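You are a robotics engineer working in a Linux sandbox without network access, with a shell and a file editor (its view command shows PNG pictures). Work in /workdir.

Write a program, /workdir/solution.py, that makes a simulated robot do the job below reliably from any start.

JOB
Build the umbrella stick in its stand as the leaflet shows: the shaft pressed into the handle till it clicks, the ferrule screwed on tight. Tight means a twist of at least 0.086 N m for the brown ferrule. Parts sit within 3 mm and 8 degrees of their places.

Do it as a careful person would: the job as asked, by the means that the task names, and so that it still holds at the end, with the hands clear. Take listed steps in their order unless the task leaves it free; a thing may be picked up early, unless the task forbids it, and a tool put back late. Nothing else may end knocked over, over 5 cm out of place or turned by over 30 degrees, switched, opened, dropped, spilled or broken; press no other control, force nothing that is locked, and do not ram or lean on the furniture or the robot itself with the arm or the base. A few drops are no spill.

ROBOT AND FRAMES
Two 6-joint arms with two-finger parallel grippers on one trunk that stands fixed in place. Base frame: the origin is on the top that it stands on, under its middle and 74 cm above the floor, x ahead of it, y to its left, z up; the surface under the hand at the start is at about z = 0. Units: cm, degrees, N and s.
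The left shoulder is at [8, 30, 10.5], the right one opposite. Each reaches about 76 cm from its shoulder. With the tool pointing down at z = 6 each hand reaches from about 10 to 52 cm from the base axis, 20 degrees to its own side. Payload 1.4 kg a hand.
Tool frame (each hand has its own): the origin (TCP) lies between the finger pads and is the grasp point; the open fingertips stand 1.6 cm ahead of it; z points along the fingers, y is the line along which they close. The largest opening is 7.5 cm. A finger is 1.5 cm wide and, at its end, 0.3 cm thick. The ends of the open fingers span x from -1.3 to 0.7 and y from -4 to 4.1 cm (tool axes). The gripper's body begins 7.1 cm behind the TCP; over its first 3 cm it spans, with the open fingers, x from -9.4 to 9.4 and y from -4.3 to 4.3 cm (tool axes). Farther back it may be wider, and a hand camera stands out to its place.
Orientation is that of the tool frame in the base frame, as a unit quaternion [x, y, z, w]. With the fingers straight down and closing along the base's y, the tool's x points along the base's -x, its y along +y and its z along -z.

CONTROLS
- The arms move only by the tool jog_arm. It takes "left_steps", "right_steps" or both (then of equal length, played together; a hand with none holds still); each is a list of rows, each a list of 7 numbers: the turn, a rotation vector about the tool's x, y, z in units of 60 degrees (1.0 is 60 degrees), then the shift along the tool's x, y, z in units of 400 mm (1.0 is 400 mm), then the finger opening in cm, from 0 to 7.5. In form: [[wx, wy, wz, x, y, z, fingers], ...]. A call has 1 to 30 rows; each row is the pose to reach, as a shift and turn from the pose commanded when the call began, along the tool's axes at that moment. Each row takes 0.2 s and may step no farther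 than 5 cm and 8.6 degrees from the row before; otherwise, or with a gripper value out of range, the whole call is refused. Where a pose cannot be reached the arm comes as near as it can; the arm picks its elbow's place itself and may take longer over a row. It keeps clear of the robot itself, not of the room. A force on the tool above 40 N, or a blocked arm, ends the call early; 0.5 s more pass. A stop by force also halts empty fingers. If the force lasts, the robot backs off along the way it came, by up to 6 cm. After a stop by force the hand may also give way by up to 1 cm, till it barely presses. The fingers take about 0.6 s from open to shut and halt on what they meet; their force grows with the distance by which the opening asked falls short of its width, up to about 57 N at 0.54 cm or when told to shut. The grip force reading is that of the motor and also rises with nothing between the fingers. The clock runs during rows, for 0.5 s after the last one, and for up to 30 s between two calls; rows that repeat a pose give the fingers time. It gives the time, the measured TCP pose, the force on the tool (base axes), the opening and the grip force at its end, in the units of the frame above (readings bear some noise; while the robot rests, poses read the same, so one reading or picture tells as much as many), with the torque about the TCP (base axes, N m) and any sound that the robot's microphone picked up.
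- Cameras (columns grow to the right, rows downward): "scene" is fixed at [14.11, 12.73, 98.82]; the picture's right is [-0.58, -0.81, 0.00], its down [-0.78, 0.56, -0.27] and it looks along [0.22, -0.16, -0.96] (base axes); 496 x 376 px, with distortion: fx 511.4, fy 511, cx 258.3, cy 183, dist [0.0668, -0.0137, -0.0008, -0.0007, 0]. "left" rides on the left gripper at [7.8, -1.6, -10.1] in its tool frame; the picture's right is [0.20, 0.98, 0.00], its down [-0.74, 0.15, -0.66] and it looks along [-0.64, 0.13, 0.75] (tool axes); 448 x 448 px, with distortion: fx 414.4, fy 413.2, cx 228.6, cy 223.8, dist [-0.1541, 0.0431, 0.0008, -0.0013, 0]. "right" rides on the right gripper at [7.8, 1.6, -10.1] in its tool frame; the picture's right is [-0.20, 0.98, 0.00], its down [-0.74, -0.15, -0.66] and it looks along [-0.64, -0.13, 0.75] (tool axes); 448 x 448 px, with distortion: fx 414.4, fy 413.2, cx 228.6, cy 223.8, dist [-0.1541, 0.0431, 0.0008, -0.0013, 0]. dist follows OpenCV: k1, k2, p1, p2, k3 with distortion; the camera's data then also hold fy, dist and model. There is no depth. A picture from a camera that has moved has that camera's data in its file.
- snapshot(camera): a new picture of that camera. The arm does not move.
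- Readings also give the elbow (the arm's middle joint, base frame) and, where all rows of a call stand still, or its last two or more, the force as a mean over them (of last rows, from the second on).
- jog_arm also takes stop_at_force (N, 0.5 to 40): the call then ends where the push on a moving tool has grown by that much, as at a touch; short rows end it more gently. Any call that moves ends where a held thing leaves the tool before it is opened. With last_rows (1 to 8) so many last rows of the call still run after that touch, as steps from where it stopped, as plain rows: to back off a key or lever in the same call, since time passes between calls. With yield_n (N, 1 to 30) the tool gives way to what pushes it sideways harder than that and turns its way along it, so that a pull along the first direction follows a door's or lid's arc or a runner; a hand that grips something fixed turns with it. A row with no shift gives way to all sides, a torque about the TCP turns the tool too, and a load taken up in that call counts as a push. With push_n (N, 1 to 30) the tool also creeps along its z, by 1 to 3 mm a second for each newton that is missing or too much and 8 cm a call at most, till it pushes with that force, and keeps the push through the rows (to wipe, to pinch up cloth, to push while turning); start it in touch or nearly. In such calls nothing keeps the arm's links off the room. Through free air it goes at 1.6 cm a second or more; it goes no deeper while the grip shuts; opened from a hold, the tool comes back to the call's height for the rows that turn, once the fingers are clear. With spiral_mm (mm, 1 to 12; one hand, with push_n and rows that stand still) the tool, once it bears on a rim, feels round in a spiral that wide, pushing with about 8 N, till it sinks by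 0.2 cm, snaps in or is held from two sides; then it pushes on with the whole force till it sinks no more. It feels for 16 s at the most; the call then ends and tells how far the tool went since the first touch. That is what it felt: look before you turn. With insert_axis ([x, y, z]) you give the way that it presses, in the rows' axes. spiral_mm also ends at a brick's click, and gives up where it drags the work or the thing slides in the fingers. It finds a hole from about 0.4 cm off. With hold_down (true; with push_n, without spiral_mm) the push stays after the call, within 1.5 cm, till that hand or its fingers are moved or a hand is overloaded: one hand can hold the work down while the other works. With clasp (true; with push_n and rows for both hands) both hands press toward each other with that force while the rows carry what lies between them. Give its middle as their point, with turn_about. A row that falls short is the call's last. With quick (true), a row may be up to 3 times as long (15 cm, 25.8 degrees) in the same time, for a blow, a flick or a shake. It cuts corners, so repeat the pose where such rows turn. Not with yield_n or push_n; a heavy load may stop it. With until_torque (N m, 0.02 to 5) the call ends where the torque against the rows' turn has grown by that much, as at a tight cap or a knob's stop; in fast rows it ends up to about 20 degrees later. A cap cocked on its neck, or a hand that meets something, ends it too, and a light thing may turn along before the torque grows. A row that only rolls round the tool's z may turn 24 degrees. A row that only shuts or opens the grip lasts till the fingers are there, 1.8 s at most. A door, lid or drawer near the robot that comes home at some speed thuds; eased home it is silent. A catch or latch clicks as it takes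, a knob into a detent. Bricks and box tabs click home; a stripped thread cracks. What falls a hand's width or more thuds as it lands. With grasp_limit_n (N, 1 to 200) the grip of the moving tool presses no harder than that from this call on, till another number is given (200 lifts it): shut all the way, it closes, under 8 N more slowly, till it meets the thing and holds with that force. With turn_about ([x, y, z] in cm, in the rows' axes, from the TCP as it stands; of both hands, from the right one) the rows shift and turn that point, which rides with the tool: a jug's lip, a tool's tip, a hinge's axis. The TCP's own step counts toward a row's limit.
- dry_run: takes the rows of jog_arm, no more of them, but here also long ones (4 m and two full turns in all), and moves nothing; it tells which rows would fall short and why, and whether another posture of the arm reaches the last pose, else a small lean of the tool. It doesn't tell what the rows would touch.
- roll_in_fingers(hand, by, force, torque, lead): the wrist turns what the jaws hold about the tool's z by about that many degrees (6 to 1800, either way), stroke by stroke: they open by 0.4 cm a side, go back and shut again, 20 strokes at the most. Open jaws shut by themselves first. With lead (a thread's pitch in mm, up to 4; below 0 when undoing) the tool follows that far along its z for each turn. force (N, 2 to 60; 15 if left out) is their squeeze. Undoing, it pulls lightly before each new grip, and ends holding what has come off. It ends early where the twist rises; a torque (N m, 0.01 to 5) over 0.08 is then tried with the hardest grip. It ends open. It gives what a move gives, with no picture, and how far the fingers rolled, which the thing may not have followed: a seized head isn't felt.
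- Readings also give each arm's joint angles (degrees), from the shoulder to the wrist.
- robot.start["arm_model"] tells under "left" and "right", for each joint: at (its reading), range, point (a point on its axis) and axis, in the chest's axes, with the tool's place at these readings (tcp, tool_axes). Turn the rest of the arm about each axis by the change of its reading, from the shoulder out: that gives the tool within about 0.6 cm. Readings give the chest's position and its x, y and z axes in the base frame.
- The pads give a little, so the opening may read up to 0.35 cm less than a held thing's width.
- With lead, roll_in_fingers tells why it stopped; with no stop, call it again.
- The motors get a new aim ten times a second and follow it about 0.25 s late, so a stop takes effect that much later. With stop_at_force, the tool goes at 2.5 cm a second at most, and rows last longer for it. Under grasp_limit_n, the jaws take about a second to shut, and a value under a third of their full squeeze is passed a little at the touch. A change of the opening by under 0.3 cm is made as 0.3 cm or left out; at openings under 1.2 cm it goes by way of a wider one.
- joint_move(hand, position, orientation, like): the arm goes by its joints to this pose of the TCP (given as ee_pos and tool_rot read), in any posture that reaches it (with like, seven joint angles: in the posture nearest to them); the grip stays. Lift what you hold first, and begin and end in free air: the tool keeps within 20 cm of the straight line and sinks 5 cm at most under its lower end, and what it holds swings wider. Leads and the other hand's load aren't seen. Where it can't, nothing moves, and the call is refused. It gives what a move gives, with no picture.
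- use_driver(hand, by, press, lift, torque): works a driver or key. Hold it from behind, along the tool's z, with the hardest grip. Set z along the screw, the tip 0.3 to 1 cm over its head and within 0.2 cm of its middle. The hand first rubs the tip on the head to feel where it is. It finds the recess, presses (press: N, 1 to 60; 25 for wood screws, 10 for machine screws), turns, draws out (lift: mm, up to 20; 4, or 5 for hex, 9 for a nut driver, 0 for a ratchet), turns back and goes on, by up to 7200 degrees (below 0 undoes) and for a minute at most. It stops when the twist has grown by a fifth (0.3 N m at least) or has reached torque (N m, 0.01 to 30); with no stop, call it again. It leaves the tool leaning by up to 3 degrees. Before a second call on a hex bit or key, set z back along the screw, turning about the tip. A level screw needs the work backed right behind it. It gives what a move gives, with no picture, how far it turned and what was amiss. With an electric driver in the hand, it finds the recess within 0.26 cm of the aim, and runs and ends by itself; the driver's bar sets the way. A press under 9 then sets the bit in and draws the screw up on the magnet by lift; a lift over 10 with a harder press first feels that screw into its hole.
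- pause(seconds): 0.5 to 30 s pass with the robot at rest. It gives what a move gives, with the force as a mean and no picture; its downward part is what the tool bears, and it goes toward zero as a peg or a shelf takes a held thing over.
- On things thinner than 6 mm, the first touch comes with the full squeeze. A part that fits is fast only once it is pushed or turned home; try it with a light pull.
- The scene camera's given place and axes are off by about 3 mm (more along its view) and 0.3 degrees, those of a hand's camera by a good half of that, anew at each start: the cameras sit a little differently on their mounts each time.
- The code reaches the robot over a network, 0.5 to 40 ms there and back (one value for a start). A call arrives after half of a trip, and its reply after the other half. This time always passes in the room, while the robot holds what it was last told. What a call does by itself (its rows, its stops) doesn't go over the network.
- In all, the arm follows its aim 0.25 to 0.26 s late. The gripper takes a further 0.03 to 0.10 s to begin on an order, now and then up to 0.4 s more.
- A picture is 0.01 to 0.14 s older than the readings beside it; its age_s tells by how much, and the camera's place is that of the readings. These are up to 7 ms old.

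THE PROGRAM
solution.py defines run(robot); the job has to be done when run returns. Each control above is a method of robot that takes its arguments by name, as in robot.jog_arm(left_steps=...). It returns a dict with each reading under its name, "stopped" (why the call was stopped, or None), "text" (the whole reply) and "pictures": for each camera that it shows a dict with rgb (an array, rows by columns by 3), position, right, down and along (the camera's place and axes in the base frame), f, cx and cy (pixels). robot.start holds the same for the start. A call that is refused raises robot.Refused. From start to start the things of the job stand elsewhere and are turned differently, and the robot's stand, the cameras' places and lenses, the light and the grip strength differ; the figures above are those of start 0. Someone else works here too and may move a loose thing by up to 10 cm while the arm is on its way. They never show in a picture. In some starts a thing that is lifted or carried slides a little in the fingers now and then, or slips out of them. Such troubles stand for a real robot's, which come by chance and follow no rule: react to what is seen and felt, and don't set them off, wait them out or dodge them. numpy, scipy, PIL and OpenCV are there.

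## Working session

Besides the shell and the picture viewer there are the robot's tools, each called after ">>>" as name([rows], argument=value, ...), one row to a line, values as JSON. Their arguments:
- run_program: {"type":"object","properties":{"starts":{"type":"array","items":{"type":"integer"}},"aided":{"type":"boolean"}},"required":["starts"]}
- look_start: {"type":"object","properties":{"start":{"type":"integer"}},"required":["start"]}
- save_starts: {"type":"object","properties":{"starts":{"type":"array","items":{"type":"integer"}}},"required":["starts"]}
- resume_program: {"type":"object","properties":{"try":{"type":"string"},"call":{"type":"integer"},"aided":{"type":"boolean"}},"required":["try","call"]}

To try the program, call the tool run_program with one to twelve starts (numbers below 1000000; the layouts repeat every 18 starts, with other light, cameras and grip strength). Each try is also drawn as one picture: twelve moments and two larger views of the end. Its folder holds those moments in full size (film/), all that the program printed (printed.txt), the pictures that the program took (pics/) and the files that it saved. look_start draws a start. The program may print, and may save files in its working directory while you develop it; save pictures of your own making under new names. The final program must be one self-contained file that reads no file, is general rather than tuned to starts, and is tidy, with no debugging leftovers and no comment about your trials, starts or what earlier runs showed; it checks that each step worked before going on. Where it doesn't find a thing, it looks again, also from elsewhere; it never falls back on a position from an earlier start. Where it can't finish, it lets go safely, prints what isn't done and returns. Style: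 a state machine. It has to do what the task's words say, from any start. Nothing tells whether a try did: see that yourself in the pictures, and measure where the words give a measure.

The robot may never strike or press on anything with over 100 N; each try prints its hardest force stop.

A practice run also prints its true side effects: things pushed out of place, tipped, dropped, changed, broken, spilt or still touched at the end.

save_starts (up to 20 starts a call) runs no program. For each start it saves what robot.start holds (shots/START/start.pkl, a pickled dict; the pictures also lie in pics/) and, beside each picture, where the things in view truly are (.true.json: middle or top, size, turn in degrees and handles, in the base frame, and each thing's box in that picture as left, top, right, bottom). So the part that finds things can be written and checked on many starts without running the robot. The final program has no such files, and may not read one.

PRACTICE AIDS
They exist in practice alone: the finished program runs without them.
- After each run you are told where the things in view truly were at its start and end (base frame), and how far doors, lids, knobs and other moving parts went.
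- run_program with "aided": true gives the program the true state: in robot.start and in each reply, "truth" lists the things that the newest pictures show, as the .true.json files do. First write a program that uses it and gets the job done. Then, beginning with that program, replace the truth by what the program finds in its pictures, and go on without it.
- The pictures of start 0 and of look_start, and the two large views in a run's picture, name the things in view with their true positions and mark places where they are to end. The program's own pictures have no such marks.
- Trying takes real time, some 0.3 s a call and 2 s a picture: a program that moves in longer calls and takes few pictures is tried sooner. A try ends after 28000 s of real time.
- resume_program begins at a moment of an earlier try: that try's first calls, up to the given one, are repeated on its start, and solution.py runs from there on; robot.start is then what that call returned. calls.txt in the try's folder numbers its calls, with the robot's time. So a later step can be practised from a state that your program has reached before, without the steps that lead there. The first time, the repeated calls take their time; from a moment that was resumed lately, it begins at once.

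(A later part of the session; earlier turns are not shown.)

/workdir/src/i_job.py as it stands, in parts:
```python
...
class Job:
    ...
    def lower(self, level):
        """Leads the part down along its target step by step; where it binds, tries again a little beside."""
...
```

```bash
cd /workdir; python dev/build.py
(nohup sh -c 'while true; do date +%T; free -m | sed -n 2p; sleep 180; done' > /tmp/top.log 2>&1 &)
```

```text
(no output)
```

>>> run_program(starts=[55,56,57,60,61,63,64,66,69,70,71], aided=true)

```text
start 55: the program ran to its end; ended at 1173 s after 762 calls; force stops 0; side effects: none; picture: runs/018_start55/film.png
truly, at the start (base frame, cm): square blue handle middle [46.9, -0.4, 2.8], turned 97.0 degrees; yellow tip cup middle [49.1, 9.6, 0.9], turned -48.0 degrees; buffer spring middle [43.8, 7.6, 1.3], turned 91.0 degrees; slim runner middle [47.4, -8.3, 2.2], turned 112.0 degrees; white stop sleeve middle [25.6, -3.3, 1.1], turned 94.0 degrees; top notch middle [25.1, 1.6, 0.7], turned 119.0 degrees; green felt washer middle [37.4, -11.1, 2.1], turned -96.0 degrees; red rosette middle [22.2, 23.8, 2.1], turned -84.0 degrees; silver top cap middle [23.9, -15.7, 2.3], turned -96.0 degrees; short shaft middle [35.1, 25.2, 9.7], turned -84.0 degrees; brown ferrule middle [46.1, -14.0, 1.9], turned -28.0 degrees; red upper shell middle [40.8, -31.0, 1.8], turned -90.0 degrees; teal upper shell middle [40.8, -25.5, 1.8], turned -90.0 degrees; yellow upper shell middle [40.8, -36.5, 1.8], turned -90.0 degrees; shell board middle [35.0, -31.0, 0.5], turned -90.0 degrees; teal lower shell middle [29.6, -31.0, 1.7], turned -90.0 degrees
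truly, at the end (base frame, cm): square blue handle middle [35.0, 4.5, 3.6], turned -175.0 degrees; yellow tip cup middle [35.0, 4.5, 7.3], turned -60.0 degrees; slim runner middle [35.0, 4.5, 11.5], turned 137.0 degrees; white stop sleeve middle [35.0, 4.5, 14.8], turned 119.0 degrees; red rosette middle [35.0, 4.5, 19.0], turned -108.0 degrees; silver top cap middle [35.0, 4.5, 19.6], turned -81.0 degrees; brown ferrule middle [35.0, 4.5, 21.9], turned -28.0 degrees; red lower shell middle [29.6, -36.5, 1.7], turned -90.0 degrees; teal lower shell middle [29.6, -31.0, 1.7], turned -90.0 degrees; yellow upper shell middle [40.8, -36.5, 1.8], turned -90.0 degrees; shell board middle [35.0, -31.0, 0.5], turned -90.0 degrees; yellow lower shell middle [29.6, -25.5, 1.7], turned -90.0 degrees; red upper shell middle [40.8, -31.0, 1.8], turned -90.0 degrees; teal upper shell middle [40.8, -25.5, 1.8], turned -90.0 degrees; peg board middle [29.0, 21.5, 2.0], turned -84.0 degrees; peg board middle [30.8, -13.3, 1.1], turned -96.0 degrees
Ferrule: twist 0.16 N m.
The umbrella stick is built.

start 56: the program ran to its end; ended at 1226 s after 760 calls; force stops 0; side effects: none; picture: runs/018_start56/film.png
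truly, at the start (base frame, cm): square blue handle middle [43.3, 13.5, 2.8], turned -150.0 degrees; yellow tip cup middle [46.5, 2.2, 0.9], turned 35.0 degrees; buffer spring middle [45.9, 8.2, 1.3], turned 180.0 degrees; slim runner middle [22.1, -11.7, 2.2], turned 56.0 degrees; white stop sleeve middle [50.0, -20.1, 1.1], turned 60.0 degrees; top notch middle [20.3, 15.9, 1.6], turned 35.0 degrees; green felt washer middle [41.5, -7.5, 2.1], turned -90.0 degrees; red rosette middle [20.9, 22.2, 2.1], turned -96.0 degrees; silver top cap middle [28.5, -13.5, 2.3], turned -90.0 degrees; short shaft middle [33.9, 20.9, 9.7], turned -96.0 degrees; brown ferrule middle [21.9, 4.5, 1.9], turned -13.0 degrees; red upper shell middle [40.8, -31.0, 1.8], turned -90.0 degrees; teal upper shell middle [40.8, -25.5, 1.8], turned -90.0 degrees; yellow upper shell middle [40.8, -36.5, 1.8], turned -90.0 degrees; shell board middle [35.0, -31.0, 0.5], turned -90.0 degrees; teal lower shell middle [29.6, -31.0, 1.7], turned -90.0 degrees
truly, at the end (base frame, cm): square blue handle middle [35.0, 4.5, 3.6], turned -86.0 degrees; yellow tip cup middle [35.0, 4.5, 7.3], turned 33.0 degrees; buffer spring middle [35.1, 4.5, 8.0], turned 170.0 degrees; slim runner middle [35.0, 4.5, 11.5], turned -46.0 degrees; white stop sleeve middle [35.0, 4.5, 14.8], turned 97.0 degrees; red rosette middle [35.0, 4.5, 19.0], turned -144.0 degrees; silver top cap middle [35.0, 4.5, 19.6], turned -89.0 degrees; brown ferrule middle [35.0, 4.5, 21.9], turned -69.0 degrees; red lower shell middle [29.6, -36.5, 1.7], turned -90.0 degrees; teal lower shell middle [29.6, -31.0, 1.7], turned -90.0 degrees; yellow upper shell middle [40.8, -36.5, 1.8], turned -90.0 degrees; shell board middle [35.0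, -31.0, 0.5], turned -90.0 degrees; yellow lower shell middle [29.6, -25.5, 1.7], turned -90.0 degrees; red upper shell middle [40.8, -31.0, 1.8], turned -90.0 degrees; teal upper shell middle [40.8, -25.5, 1.8], turned -90.0 degrees; peg board middle [26.9, 18.6, 2.0], turned -96.0 degrees
Runner: it is no longer where it was.
Ferrule: twist 0.16 N m.
The umbrella stick is built.

start 57: the program ran to its end; ended at 1202 s after 748 calls; force stops 0; side effects: none; picture: runs/018_start57/film.png
truly, at the start (base frame, cm): square blue handle middle [44.7, 22.8, 2.8], turned -80.0 degrees; yellow tip cup middle [22.8, -11.6, 1.8], turned 158.0 degrees; buffer spring middle [29.5, 23.6, 1.3], turned 160.0 degrees; slim runner middle [16.5, 4.9, 2.2], turned -10.0 degrees; white stop sleeve middle [45.0, 0.2, 1.1], turned 134.0 degrees; top notch middle [31.3, 29.2, 0.7], turned -32.0 degrees; green felt washer middle [31.7, -11.6, 2.1], turned -81.0 degrees; red rosette middle [23.3, 15.5, 2.1], turned -91.0 degrees; silver top cap middle [19.8, -19.6, 2.3], turned -81.0 degrees; short shaft middle [36.3, 15.3, 9.7], turned -91.0 degrees; brown ferrule middle [42.9, 8.7, 1.9], turned 47.0 degrees; teal upper shell middle [35.8, -30.5, 1.8], turned -90.0 degrees; red upper shell middle [35.8, -36.0, 1.8], turned -90.0 degrees; yellow upper shell middle [35.8, -41.5, 1.8], turned -90.0 degrees; shell board middle [30.0, -36.0, 0.5], turned -90.0 degrees; yellow lower shell middle [24.6, -30.5, 1.7], turned -90.0 degrees
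truly, at the end (base frame, cm): square blue handle middle [30.0, -0.5, 3.6], turned -174.0 degrees; yellow tip cup middle [30.0, -0.5, 7.3], turned 172.0 degrees; slim runner middle [30.0, -0.4, 11.5], turned -27.0 degrees; white stop sleeve middle [30.0, -0.5, 14.8], turned 151.0 degrees; top notch middle [30.0, -0.5, 18.0], turned -87.0 degrees; red rosette middle [30.0, -0.5, 19.0], turned -121.0 degrees; silver top cap middle [30.0, -0.5, 19.6], turned -94.0 degrees; short shaft middle [30.0, -0.5, 12.6], turned -80.0 degrees; brown ferrule middle [30.0, -0.5, 21.9], turned -12.0 degrees; red lower shell middle [24.6, -41.5, 1.7], turned -90.0 degrees; teal lower shell middle [24.6, -36.0, 1.7], turned -90.0 degrees; yellow upper shell middle [35.8, -41.5, 1.8], turned -90.0 degrees; shell board middle [30.0, -36.0, 0.5], turned -90.0 degrees; yellow lower shell middle [24.6, -30.5, 1.7], turned -90.0 degrees; red upper shell middle [35.8, -36.0, 1.8], turned -90.0 degrees; teal upper shell middle [35.8, -30.5, 1.8], turned -90.0 degrees
Ferrule: twist 0.13 N m.
The umbrella stick is built.

start 60: the program ran to its end; ended at 1278 s after 824 calls; force stops 0; side effects: none; picture: runs/018_start60/film.png
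truly, at the start (base frame, cm): square blue handle middle [41.8, -1.0, 2.8], turned 168.0 degrees; yellow tip cup middle [48.0, 3.3, 0.9], turned -74.0 degrees; buffer spring middle [19.3, 16.6, 1.3], turned 97.0 degrees; slim runner middle [49.1, -16.7, 2.2], turned -132.0 degrees; white stop sleeve middle [27.5, -8.9, 1.1], turned 2.0 degrees; top notch middle [23.5, -4.6, 0.7], turned -107.0 degrees; green felt washer middle [37.8, -14.7, 2.1], turned -86.0 degrees; red rosette middle [31.4, 19.4, 2.1], turned -94.0 degrees; silver top cap middle [25.2, -21.5, 2.3], turned -86.0 degrees; short shaft middle [44.3, 18.5, 9.7], turned -94.0 degrees; brown ferrule middle [49.4, -2.3, 1.9], turned -173.0 degrees; teal upper shell middle [40.8, -30.5, 1.8], turned -90.0 degrees; red upper shell middle [40.8, -36.0, 1.8], turned -90.0 degrees; shell board middle [35.0, -36.0, 0.5], turned -90.0 degrees; yellow lower shell middle [29.6, -30.5, 1.7], turned -90.0 degrees; yellow upper shell middle [40.8, -41.5, 1.8], turned -90.0 degrees
truly, at the end (base frame, cm): square blue handle middle [35.0, -0.5, 3.6], turned 95.0 degrees; yellow tip cup middle [35.0, -0.5, 7.3], turned -75.0 degrees; slim runner middle [35.0, -0.6, 11.5], turned -95.0 degrees; white stop sleeve middle [35.0, -0.5, 14.8], turned 32.0 degrees; top notch middle [35.0, -0.5, 18.0], turned -92.0 degrees; green felt washer middle [35.0, -0.5, 18.8], turned -86.0 degrees; red rosette middle [35.0, -0.5, 19.0], turned -120.0 degrees; silver top cap middle [35.0, -0.5, 19.6], turned -77.0 degrees; short shaft middle [35.0, -0.5, 12.6], turned -88.0 degrees; brown ferrule middle [35.0, -0.5, 21.9], turned 147.0 degrees; red lower shell middle [29.6, -41.5, 1.7], turned -90.0 degrees; teal lower shell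 middle [29.6, -36.0, 1.7], turned -90.0 degrees; yellow lower shell middle [29.6, -30.5, 1.7], turned -90.0 degrees; shell board middle [35.0, -36.0, 0.5], turned -90.0 degrees; yellow upper shell middle [40.8, -41.5, 1.8], turned -90.0 degrees; red upper shell middle [40.8, -36.0, 1.8], turned -90.0 degrees
Ferrule: twist 0.13 N m.
The umbrella stick is built.

start 61: the program ran to its end; ended at 1291 s after 823 calls; force stops 0; side effects: none; picture: runs/018_start61/film.png
truly, at the start (base frame, cm): square blue handle middle [34.9, 15.6, 2.4], turned 165.0 degrees; yellow tip cup middle [22.7, -8.1, 1.8], turned -160.0 degrees; buffer spring middle [20.9, 8.4, 1.3], turned 108.0 degrees; slim runner middle [49.2, -19.3, 2.2], turned -174.0 degrees; white stop sleeve middle [45.0, 3.2, 1.1], turned 115.0 degrees; top notch middle [29.9, 7.5, 0.8], turned 171.0 degrees; green felt washer middle [32.5, -7.0, 2.1], turned -78.0 degrees; red rosette middle [28.4, 26.7, 2.1], turned -106.0 degrees; silver top cap middle [21.0, -15.6, 2.3], turned -78.0 degrees; short shaft middle [40.9, 23.2, 9.7], turned -106.0 degrees; brown ferrule middle [40.9, -6.5, 1.9], turned 28.0 degrees; red upper shell middle [40.8, -31.0, 1.8], turned -90.0 degrees; teal upper shell middle [40.8, -25.5, 1.8], turned -90.0 degrees; yellow upper shell middle [40.8, -36.5, 1.8], turned -90.0 degrees; shell board middle [35.0, -31.0, 0.5], turned -90.0 degrees; yellow lower shell middle [29.6, -25.5, 1.7], turned -90.0 degrees
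truly, at the end (base frame, cm): square blue handle middle [35.0, 4.5, 3.6], turned 93.0 degrees; yellow tip cup middle [35.0, 4.5, 7.3], turned -161.0 degrees; slim runner middle [35.0, 4.5, 11.5], turned -136.0 degrees; white stop sleeve middle [35.0, 4.5, 14.8], turned 128.0 degrees; red rosette middle [35.1, 4.5, 19.0], turned -132.0 degrees; silver top cap middle [35.0, 4.5, 19.6], turned -62.0 degrees; brown ferrule middle [35.0, 4.5, 21.9], turned 8.0 degrees; red lower shell middle [29.6, -36.5, 1.7], turned -90.0 degrees; teal lower shell middle [29.6, -31.0, 1.7], turned -90.0 degrees; yellow upper shell middle [40.8, -36.5, 1.8], turned -90.0 degrees; shell board middle [35.0, -31.0, 0.5], turned -90.0 degrees; yellow lower shell middle [29.6, -25.5, 1.7], turned -90.0 degrees; red upper shell middle [40.8, -31.0, 1.8], turned -90.0 degrees; teal upper shell middle [40.8, -25.5, 1.8], turned -90.0 degrees; peg board middle [33.9, 22.0, 2.0], turned -106.0 degrees; peg board middle [26.8, -11.3, 1.1], turned -78.0 degrees
Ferrule: twist 0.14 N m.
The umbrella stick is built.

start 63: the program ran to its end; ended at 1203 s after 764 calls; force stops 0; side effects: none; picture: runs/018_start63/film.png
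truly, at the start (base frame, cm): square blue handle middle [17.4, 22.0, 2.8], turned -167.0 degrees; yellow tip cup middle [47.6, 1.8, 0.9], turned -166.0 degrees; buffer spring middle [32.0, 28.1, 1.3], turned 66.0 degrees; slim runner middle [49.4, 16.3, 2.2], turned 121.0 degrees; white stop sleeve middle [14.1, -9.8, 1.1], turned 141.0 degrees; top notch middle [20.8, 5.9, 0.7], turned 78.0 degrees; green felt washer middle [38.8, -11.3, 2.1], turned -80.0 degrees; red rosette middle [29.2, 20.3, 2.1], turned -92.0 degrees; silver top cap middle [27.1, -19.6, 2.3], turned -80.0 degrees; short shaft middle [42.2, 19.7, 9.7], turned -92.0 degrees; brown ferrule middle [27.3, -0.9, 1.9], turned 160.0 degrees; teal upper shell middle [40.8, -30.5, 1.8], turned -90.0 degrees; red upper shell middle [40.8, -36.0, 1.8], turned -90.0 degrees; shell board middle [35.0, -36.0, 0.5], turned -90.0 degrees; yellow lower shell middle [29.6, -30.5, 1.7], turned -90.0 degrees; yellow upper shell middle [40.8, -41.5, 1.8], turned -90.0 degrees
truly, at the end (base frame, cm): square blue handle middle [35.0, -0.5, 3.6], turned 92.0 degrees; yellow tip cup middle [35.0, -0.5, 7.3], turned -177.0 degrees; buffer spring middle [35.0, -0.6, 8.0], turned 21.0 degrees; slim runner middle [35.0, -0.5, 11.5], turned 99.0 degrees; white stop sleeve middle [35.0, -0.5, 14.8], turned 171.0 degrees; top notch middle [35.0, -0.5, 18.0], turned 54.0 degrees; green felt washer middle [35.1, -0.5, 18.8], turned -89.0 degrees; red rosette middle [35.0, -0.5, 19.0], turned -121.0 degrees; silver top cap middle [35.1, -0.5, 19.6], turned -68.0 degrees; short shaft middle [35.0, -0.5, 12.6], turned -96.0 degrees; brown ferrule middle [35.0, -0.5, 21.9], turned 148.0 degrees; red lower shell middle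 [29.6, -41.5, 1.7], turned -90.0 degrees; teal lower shell middle [29.6, -36.0, 1.7], turned -90.0 degrees; yellow lower shell middle [29.6, -30.5, 1.7], turned -90.0 degrees; shell board middle [35.0, -36.0, 0.5], turned -90.0 degrees; yellow upper shell middle [40.8, -41.5, 1.8], turned -90.0 degrees
Ferrule: twist 0.13 N m.
The umbrella stick is built.

start 64: the program ran to its end; ended at 1153 s after 701 calls; force stops 0; side effects: none; picture: runs/018_start64/film.png
truly, at the start (base frame, cm): square blue handle middle [44.1, -0.1, 2.8], turned -101.0 degrees; yellow tip cup middle [28.5, 9.0, 0.9], turned -2.0 degrees; buffer spring middle [23.1, 6.1, 1.3], turned -90.0 degrees; slim runner middle [49.8, -3.5, 2.2], turned 135.0 degrees; white stop sleeve middle [30.1, -4.2, 1.1], turned 124.0 degrees; top notch middle [10.2, 13.4, 0.7], turned 154.0 degrees; green felt washer middle [36.1, -8.0, 2.1], turned -89.0 degrees; red rosette middle [29.8, 22.9, 2.1], turned -80.0 degrees; silver top cap middle [23.2, -14.3, 2.3], turned -89.0 degrees; short shaft middle [42.6, 25.1, 9.7], turned -80.0 degrees; brown ferrule middle [42.9, 4.6, 1.9], turned 40.0 degrees; red upper shell middle [40.8, -31.0, 1.8], turned -90.0 degrees; teal upper shell middle [40.8, -25.5, 1.8], turned -90.0 degrees; yellow upper shell middle [40.8, -36.5, 1.8], turned -90.0 degrees; shell board middle [35.0, -31.0, 0.5], turned -90.0 degrees; peg board middle [36.7, 21.1, 2.0], turned -80.0 degrees
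truly, at the end (base frame, cm): square blue handle middle [35.0, 4.5, 3.6], turned -86.0 degrees; yellow tip cup middle [35.1, 4.5, 7.3], turned 17.0 degrees; buffer spring middle [35.0, 4.5, 8.0], turned -103.0 degrees; slim runner middle [35.0, 4.5, 11.5], turned 153.0 degrees; white stop sleeve middle [35.0, 4.5, 14.8], turned 140.0 degrees; red rosette middle [35.0, 4.5, 19.0], turned -114.0 degrees; silver top cap middle [35.0, 4.5, 19.6], turned -71.0 degrees; brown ferrule middle [35.0, 4.5, 21.9], turned -21.0 degrees; red lower shell middle [29.6, -36.5, 1.7], turned -90.0 degrees; teal lower shell middle [29.6, -31.0, 1.7], turned -90.0 degrees; yellow upper shell middle [40.8, -36.5, 1.8], turned -90.0 degrees; shell board middle [35.0, -31.0, 0.5], turned -90.0 degrees; yellow lower shell middle [29.6, -25.5, 1.7], turned -90.0 degrees; red upper shell middle [40.8, -31.0, 1.8], turned -90.0 degrees; teal upper shell middle [40.8, -25.5, 1.8], turned -90.0 degrees; peg board middle [36.7, 21.1, 2.0], turned -80.0 degrees
Ferrule: twist 0.17 N m.
The umbrella stick is built.

start 66: the program crashed; ended at 358 s after 161 calls; force stops 0; side effects: none; picture: runs/018_start66/film.png
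truly, at the start (base frame, cm): square blue handle middle [42.0, 9.2, 2.8], turned -2.0 degrees; yellow tip cup middle [44.1, 3.2, 0.9], turned -12.0 degrees; buffer spring middle [19.2, 17.6, 1.3], turned 178.0 degrees; slim runner middle [24.9, -4.2, 2.2], turned 119.0 degrees; white stop sleeve middle [50.2, -10.0, 1.1], turned 152.0 degrees; top notch middle [25.4, 18.6, 0.7], turned 66.0 degrees; green felt washer middle [45.9, -9.1, 2.1], turned -91.0 degrees; red rosette middle [33.4, 22.6, 2.1], turned -85.0 degrees; silver top cap middle [32.9, -15.0, 2.3], turned -91.0 degrees; short shaft middle [46.4, 23.8, 9.7], turned -85.0 degrees; brown ferrule middle [50.0, -0.9, 1.9], turned -106.0 degrees; red upper shell middle [40.8, -31.0, 1.8], turned -90.0 degrees; teal upper shell middle [40.8, -25.5, 1.8], turned -90.0 degrees; yellow upper shell middle [40.8, -36.5, 1.8], turned -90.0 degrees; peg board middle [40.2, 20.3, 2.0], turned -85.0 degrees; shell board middle [35.0, -31.0, 0.5], turned -90.0 degrees
truly, at the end (base frame, cm): square blue handle middle [42.0, 9.2, 2.8], turned -2.0 degrees; yellow tip cup middle [44.1, 3.2, 0.9], turned -12.0 degrees; buffer spring middle [19.2, 17.6, 1.3], turned 178.0 degrees; slim runner middle [24.9, -4.2, 2.2], turned 119.0 degrees; white stop sleeve middle [50.2, -10.0, 1.1], turned 152.0 degrees; top notch middle [25.4, 18.6, 0.7], turned 66.0 degrees; green felt washer middle [45.9, -9.1, 2.1], turned -91.0 degrees; red rosette middle [33.4, 22.6, 2.1], turned -85.0 degrees; silver top cap middle [32.9, -15.0, 2.3], turned -91.0 degrees; short shaft middle [46.4, 23.8, 9.7], turned -85.0 degrees; brown ferrule middle [50.0, -0.9, 1.9], turned -106.0 degrees; yellow lower shell middle [29.6, -25.5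, 1.7], turned -90.0 degrees; teal lower shell middle [29.6, -31.0, 1.7], turned -90.0 degrees; shell board middle [35.0, -31.0, 0.5], turned -90.0 degrees; red lower shell middle [29.6, -36.5, 1.7], turned -90.0 degrees; teal upper shell middle [40.8, -25.5, 1.8], turned -90.0 degrees
Survey: the shaft is not to be seen.
Survey: the shaft is not to be seen.
Traceback (most recent call last):
  File "solution.py", line 2285, in run
    return Job(robot).work()
           ~~~~~~~~~~~~~~~^^
  File "solution.py", line 1794, in work
    state = getattr(self, state.name.lower())()
  File "solution.py", line 1820, in survey
    if not self.bench.find_holder():
           ~~~~~~~~~~~~~~~~~~~~~~^^
  File "solution.py", line 1486, in find_holder
    while len(self.sightings(point + 3 * UP)) < 2 and self.look(point + 3 * UP, 24):
                                                      ~~~~~~~~~^^^^^^^^^^^^^^^^^^^^
  File "solution.py", line 1387, in look
    options.append((cost + 2 * self.is_parked(arm) + abs(bearing - radial) / 50, goal, arm, bearing))
                               ~~~~~~~~~~~~~~^^^^^
  File "solution.py", line 1401, in is_parked
    return abs(arm.q - self.parked(arm)).max() < 4
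               ~~~~~~^~~~~~~~~~~~~~~~~~
TypeError: unsupported operand type(s) for -: 'float' and 'NoneType'

start 69: the program ran to its end; ended at 1180 s after 744 calls; force stops 0; side effects: none; picture: runs/018_start69/film.png
truly, at the start (base frame, cm): square blue handle middle [32.3, 29.9, 2.8], turned 37.0 degrees; yellow tip cup middle [43.0, -10.0, 0.9], turned 54.0 degrees; buffer spring middle [20.1, 4.0, 1.3], turned -50.0 degrees; slim runner middle [36.4, 3.9, 2.2], turned 152.0 degrees; white stop sleeve middle [44.2, -1.4, 1.1], turned 20.0 degrees; top notch middle [38.7, -1.7, 0.7], turned -159.0 degrees; green felt washer middle [33.0, -12.4, 2.1], turned -94.0 degrees; red rosette middle [24.1, 18.6, 2.1], turned -92.0 degrees; silver top cap middle [19.7, -17.5, 2.3], turned -94.0 degrees; short shaft middle [37.0, 18.0, 9.7], turned -92.0 degrees; brown ferrule middle [43.2, -15.6, 1.9], turned 76.0 degrees; teal upper shell middle [35.8, -30.5, 1.8], turned -90.0 degrees; red upper shell middle [35.8, -36.0, 1.8], turned -90.0 degrees; yellow upper shell middle [35.8, -41.5, 1.8], turned -90.0 degrees; shell board middle [30.0, -36.0, 0.5], turned -90.0 degrees; yellow lower shell middle [24.6, -30.5, 1.7], turned -90.0 degrees
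truly, at the end (base frame, cm): square blue handle middle [30.0, -0.5, 3.6], turned -86.0 degrees; yellow tip cup middle [30.0, -0.5, 7.3], turned 107.0 degrees; slim runner middle [30.0, -0.5, 11.5], turned 147.0 degrees; white stop sleeve middle [30.0, -0.5, 14.8], turned 12.0 degrees; red rosette middle [30.1, -0.5, 19.0], turned -121.0 degrees; silver top cap middle [30.0, -0.5, 19.6], turned -73.0 degrees; brown ferrule middle [30.0, -0.5, 21.9], turned 85.0 degrees; red lower shell middle [24.6, -41.5, 1.7], turned -90.0 degrees; teal lower shell middle [24.6, -36.0, 1.7], turned -90.0 degrees; yellow upper shell middle [35.8, -41.5, 1.8], turned -90.0 degrees; shell board middle [30.0, -36.0, 0.5], turned -90.0 degrees; yellow lower shell middle [24.6, -30.5, 1.7], turned -90.0 degrees; red upper shell middle [35.8, -36.0, 1.8], turned -90.0 degrees; teal upper shell middle [35.8, -30.5, 1.8], turned -90.0 degrees; peg board middle [30.4, 15.3, 2.0], turned -92.0 degrees; peg board middle [26.1, -15.0, 1.1], turned -94.0 degrees
Ferrule: twist 0.14 N m.
The umbrella stick is built.

start 70: the program ran to its end; ended at 1415 s after 907 calls; force stops 0; side effects: none; picture: runs/018_start70/film.png
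truly, at the start (base frame, cm): square blue handle middle [29.4, 29.9, 2.8], turned 49.0 degrees; yellow tip cup middle [11.0, -13.9, 0.9], turned -68.0 degrees; buffer spring middle [41.7, -3.7, 1.3], turned 90.0 degrees; slim runner middle [28.7, -3.8, 3.0], turned 31.0 degrees; white stop sleeve middle [16.6, -22.3, 1.1], turned 37.0 degrees; top notch middle [20.6, 25.6, 0.7], turned 163.0 degrees; green felt washer middle [35.9, -10.9, 2.1], turned -88.0 degrees; red rosette middle [17.5, 13.9, 2.1], turned -81.0 degrees; silver top cap middle [23.1, -17.3, 2.3], turned -88.0 degrees; short shaft middle [30.3, 15.9, 9.7], turned -81.0 degrees; brown ferrule middle [32.7, -24.0, 1.9], turned 178.0 degrees; teal upper shell middle [35.8, -30.5, 1.8], turned -90.0 degrees; red upper shell middle [35.8, -36.0, 1.8], turned -90.0 degrees; yellow upper shell middle [35.8, -41.5, 1.8], turned -90.0 degrees; shell board middle [30.0, -36.0, 0.5], turned -90.0 degrees; yellow lower shell middle [24.6, -30.5, 1.7], turned -90.0 degrees
truly, at the end (base frame, cm): square blue handle middle [30.0, -0.5, 3.6], turned 5.0 degrees; yellow tip cup middle [30.0, -0.5, 7.3], turned -22.0 degrees; buffer spring middle [30.0, -0.5, 8.0], turned 96.0 degrees; slim runner middle [30.0, -0.5, 11.5], turned 23.0 degrees; white stop sleeve middle [30.0, -0.5, 14.8], turned 65.0 degrees; top notch middle [30.0, -0.5, 18.0], turned 127.0 degrees; green felt washer middle [30.0, -0.5, 18.8], turned -81.0 degrees; red rosette middle [30.0, -0.5, 19.0], turned 46.0 degrees; silver top cap middle [30.0, -0.5, 19.6], turned -69.0 degrees; short shaft middle [30.0, -0.5, 12.6], turned -93.0 degrees; brown ferrule middle [30.0, -0.5, 21.9], turned 144.0 degrees; red lower shell middle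 [24.6, -41.5, 1.7], turned -90.0 degrees; teal lower shell middle [24.6, -36.0, 1.7], turned -90.0 degrees; yellow upper shell middle [35.8, -41.5, 1.8], turned -90.0 degrees; shell board middle [30.0, -36.0, 0.5], turned -90.0 degrees; yellow lower shell middle [24.6, -30.5, 1.7], turned -90.0 degrees
Survey: the board is not to be seen.
Rosette: it is no longer where it was.
Ferrule: twist 0.16 N m.
The umbrella stick is built.

start 71: the program ran to its end; ended at 1190 s after 724 calls; force stops 0; side effects: none; picture: runs/018_start71/film.png
truly, at the start (base frame, cm): square blue handle middle [36.2, 19.3, 3.7], turned 145.0 degrees; yellow tip cup middle [13.7, 2.8, 0.9], turned 21.0 degrees; buffer spring middle [40.0, 3.5, 1.3], turned 92.0 degrees; slim runner middle [16.4, -15.2, 2.2], turned 137.0 degrees; white stop sleeve middle [15.3, -5.1, 1.1], turned -13.0 degrees; top notch middle [26.0, 8.2, 1.5], turned -129.0 degrees; green felt washer middle [37.0, -5.0, 2.1], turned -81.0 degrees; red rosette middle [28.2, 27.2, 2.1], turned -105.0 degrees; silver top cap middle [25.0, -12.9, 2.3], turned -81.0 degrees; short shaft middle [40.8, 23.9, 9.7], turned -105.0 degrees; brown ferrule middle [40.9, 11.3, 1.9], turned 162.0 degrees; red upper shell middle [35.8, -31.0, 1.8], turned -90.0 degrees; teal upper shell middle [35.8, -25.5, 1.8], turned -90.0 degrees; yellow upper shell middle [35.8, -36.5, 1.8], turned -90.0 degrees; peg board middle [33.7, 22.6, 2.0], turned -105.0 degrees; shell board middle [30.0, -31.0, 0.5], turned -90.0 degrees
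truly, at the end (base frame, cm): square blue handle middle [30.0, 4.5, 3.6], turned -175.0 degrees; yellow tip cup middle [30.0, 4.5, 7.3], turned -7.0 degrees; buffer spring middle [30.1, 4.5, 8.0], turned 110.0 degrees; slim runner middle [30.1, 4.5, 11.5], turned 174.0 degrees; white stop sleeve middle [30.1, 4.5, 14.8], turned 18.0 degrees; red rosette middle [30.0, 4.5, 19.0], turned -130.0 degrees; silver top cap middle [30.0, 4.5, 19.6], turned -77.0 degrees; brown ferrule middle [30.0, 4.5, 21.9], turned 114.0 degrees; red lower shell middle [24.6, -36.5, 1.7], turned -90.0 degrees; teal lower shell middle [24.6, -31.0, 1.7], turned -90.0 degrees; yellow upper shell middle [35.8, -36.5, 1.8], turned -90.0 degrees; shell board middle [30.0, -31.0, 0.5], turned -90.0 degrees; red upper shell middle [35.8, -31.0, 1.8], turned -90.0 degrees; yellow lower shell middle [24.6, -25.5, 1.7], turned -90.0 degrees; teal upper shell middle [35.8, -25.5, 1.8], turned -90.0 degrees; peg board middle [33.7, 22.6, 2.0], turned -105.0 degrees
Ferrule: twist 0.17 N m.
The umbrella stick is built.
```

```bash
cd /workdir && ls runs | tail -15 && wc -l src/*.py
```

```text
017_start25
017_start26
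017_start31
017_start32
018_start55
018_start56
018_start57
018_start60
018_start61
018_start63
018_start64
018_start66
018_start69
018_start70
018_start71
   240 src/a_base.py
   132 src/b_shapes.py
   346 src/c_motion.py
   121 src/d_calib.py
   130 src/e_fit.py
   276 src/f_find.py
   343 src/g_bench.py
   172 src/h_plan.py
   529 src/i_job.py
    66 src/y_debug.py
  2355 total
```

```bash
cd /workdir && ls runs/018_start66 && head -c 6000 runs/018_start66/log.txt; echo; cat runs/018_start66/printed.txt | head -40
```

```text
calls.txt
ck_0010_SURVEY_None.pkl
ck_0059_RECOVER_None.pkl
ck_0059_WAKE_None.pkl
ck_0064_SURVEY_None.pkl
ck_0110_RECOVER_None.pkl
ck_0110_WAKE_None.pkl
ck_0116_SURVEY_None.pkl
film
film.png
log.txt
pics
printed.txt
solution.py
spool.bin
views.pkl
[0 0s] == WAKE None
[10 29s] fixture stand 0.27 [ 27.21 -13.33   0.  ]
[10 29s] fixture board 0.34 [41.15 19.74  0.  ]
[10 29s] fixture board 0.22 [ 40.57 -17.35   0.  ]
[10 29s] == SURVEY None
[56 115s] calibrated 22 6970 [array([ 0.62,  0.3 , -0.04, -1.44,  0.05,  0.15]), array([-1.74,  0.34,  0.3 ,  0.85, -2.15,  5.37])] [ 0.24 -3.66  0.  ] [array([ 27.36, -14.92]), array([40.45, 16.39]), array([ 39.24, -18.28])]
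[56 115s] holder [0.14 0.12 0.12 0.11]
[56 115s] holder [46.53 20.17  0.9 ] 3 0.13 [ 0.4  -0.2   0.13] [-0.07 -0.4   0.  ]
[59 137s] holder [33.63 18.55  0.9 ] 2 0.08 [ 0.27  0.4  -0.07] [-0.07  0.13  0.  ]
[59 137s] holder [40.83 13.41  0.9 ] 3 0.15 [ 0.4  -0.4   0.07] [-0.33 -0.33  0.  ]
[59 137s] holder [40.08 19.36  0.9 ] 2 0.11 [ 0.4 -0.4  0. ] [ 0.4  -0.13  0.  ]
[59 137s] TROUBLE the shaft is not to be seen 
[59 137s] == RECOVER None
[59 137s] == WAKE None
[64 154s] fixture stand 0.31 [ 29.87 -12.04   0.  ]
[64 154s] fixture board 0.25 [41.11 18.07  0.  ]
[64 154s] fixture board 0.21 [ 40.77 -17.67   0.  ]
[64 154s] == SURVEY None
[110 242s] calibrated 22 6275 [array([ 0.47,  0.33, -0.24, -1.24,  0.07,  0.18]), array([-1.57,  0.67, -0.31,  1.3 , -1.98,  5.47])] [-1.19  1.09  0.  ] [array([ 30.64, -15.25]), array([40.34, 14.82]), array([ 39.19, -17.63])]
[110 242s] holder [0.16 0.12 0.11 0.11]
[110 242s] holder [46.45 18.55  0.9 ] 2 0.11 [-0.33  0.07 -0.2 ] [0.13 0.27 0.  ]
[110 242s] holder [39.99 17.8   0.9 ] 2 0.12 [0.4  0.07 0.07] [ 0.33 -0.33  0.  ]
[110 242s] holder [ 39.09 -14.63   0.9 ] 2 0.11 [0.2  0.27 0.2 ] [-0.13  0.07  0.  ]
[110 242s] holder [40.69 11.84  0.9 ] 2 0.09 [0.27 0.2  0.07] [-0.2  0.   0. ]
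[110 242s] TROUBLE the shaft is not to be seen 
[110 242s] == RECOVER None
[110 242s] == WAKE None
[116 273s] fixture stand 0.28 [ 29.13 -15.91   0.  ]
[116 273s] fixture board 0.24 [40.52 15.54  0.  ]
[116 273s] fixture board 0.19 [ 40.73 -18.25   0.  ]
[116 273s] == SURVEY None
[161 358s] calibrated 22 6744 [array([ 0.54,  0.39, -0.48, -1.08, -0.02,  0.07]), array([-1.7 ,  0.36,  0.02,  1.18, -2.13,  5.45])] [-1.39 -1.48  0.  ] [array([ 27.99, -15.66]), array([38.61, 15.87]), array([ 38.72, -17.5 ])]
[161 358s] holder [0.15 0.12 0.11 0.11]

Survey: the shaft is not to be seen.
Survey: the shaft is not to be seen.
Traceback (most recent call last):
  File "solution.py", line 2285, in run
    return Job(robot).work()
           ~~~~~~~~~~~~~~~^^
  File "solution.py", line 1794, in work
    state = getattr(self, state.name.lower())()
  File "solution.py", line 1820, in survey
    if not self.bench.find_holder():
           ~~~~~~~~~~~~~~~~~~~~~~^^
  File "solution.py", line 1486, in find_holder
    while len(self.sightings(point + 3 * UP)) < 2 and self.look(point + 3 * UP, 24):
                                                      ~~~~~~~~~^^^^^^^^^^^^^^^^^^^^
  File "solution.py", line 1387, in look
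    options.append((cost + 2 * self.is_parked(arm) + abs(bearing - radial) / 50, goal, arm, bearing))
                               ~~~~~~~~~~~~~~^^^^^
  File "solution.py", line 1401, in is_parked
    return abs(arm.q - self.parked(arm)).max() < 4
               ~~~~~~^~~~~~~~~~~~~~~~~~
TypeError: unsupported operand type(s) for -: 'float' and 'NoneType'
```

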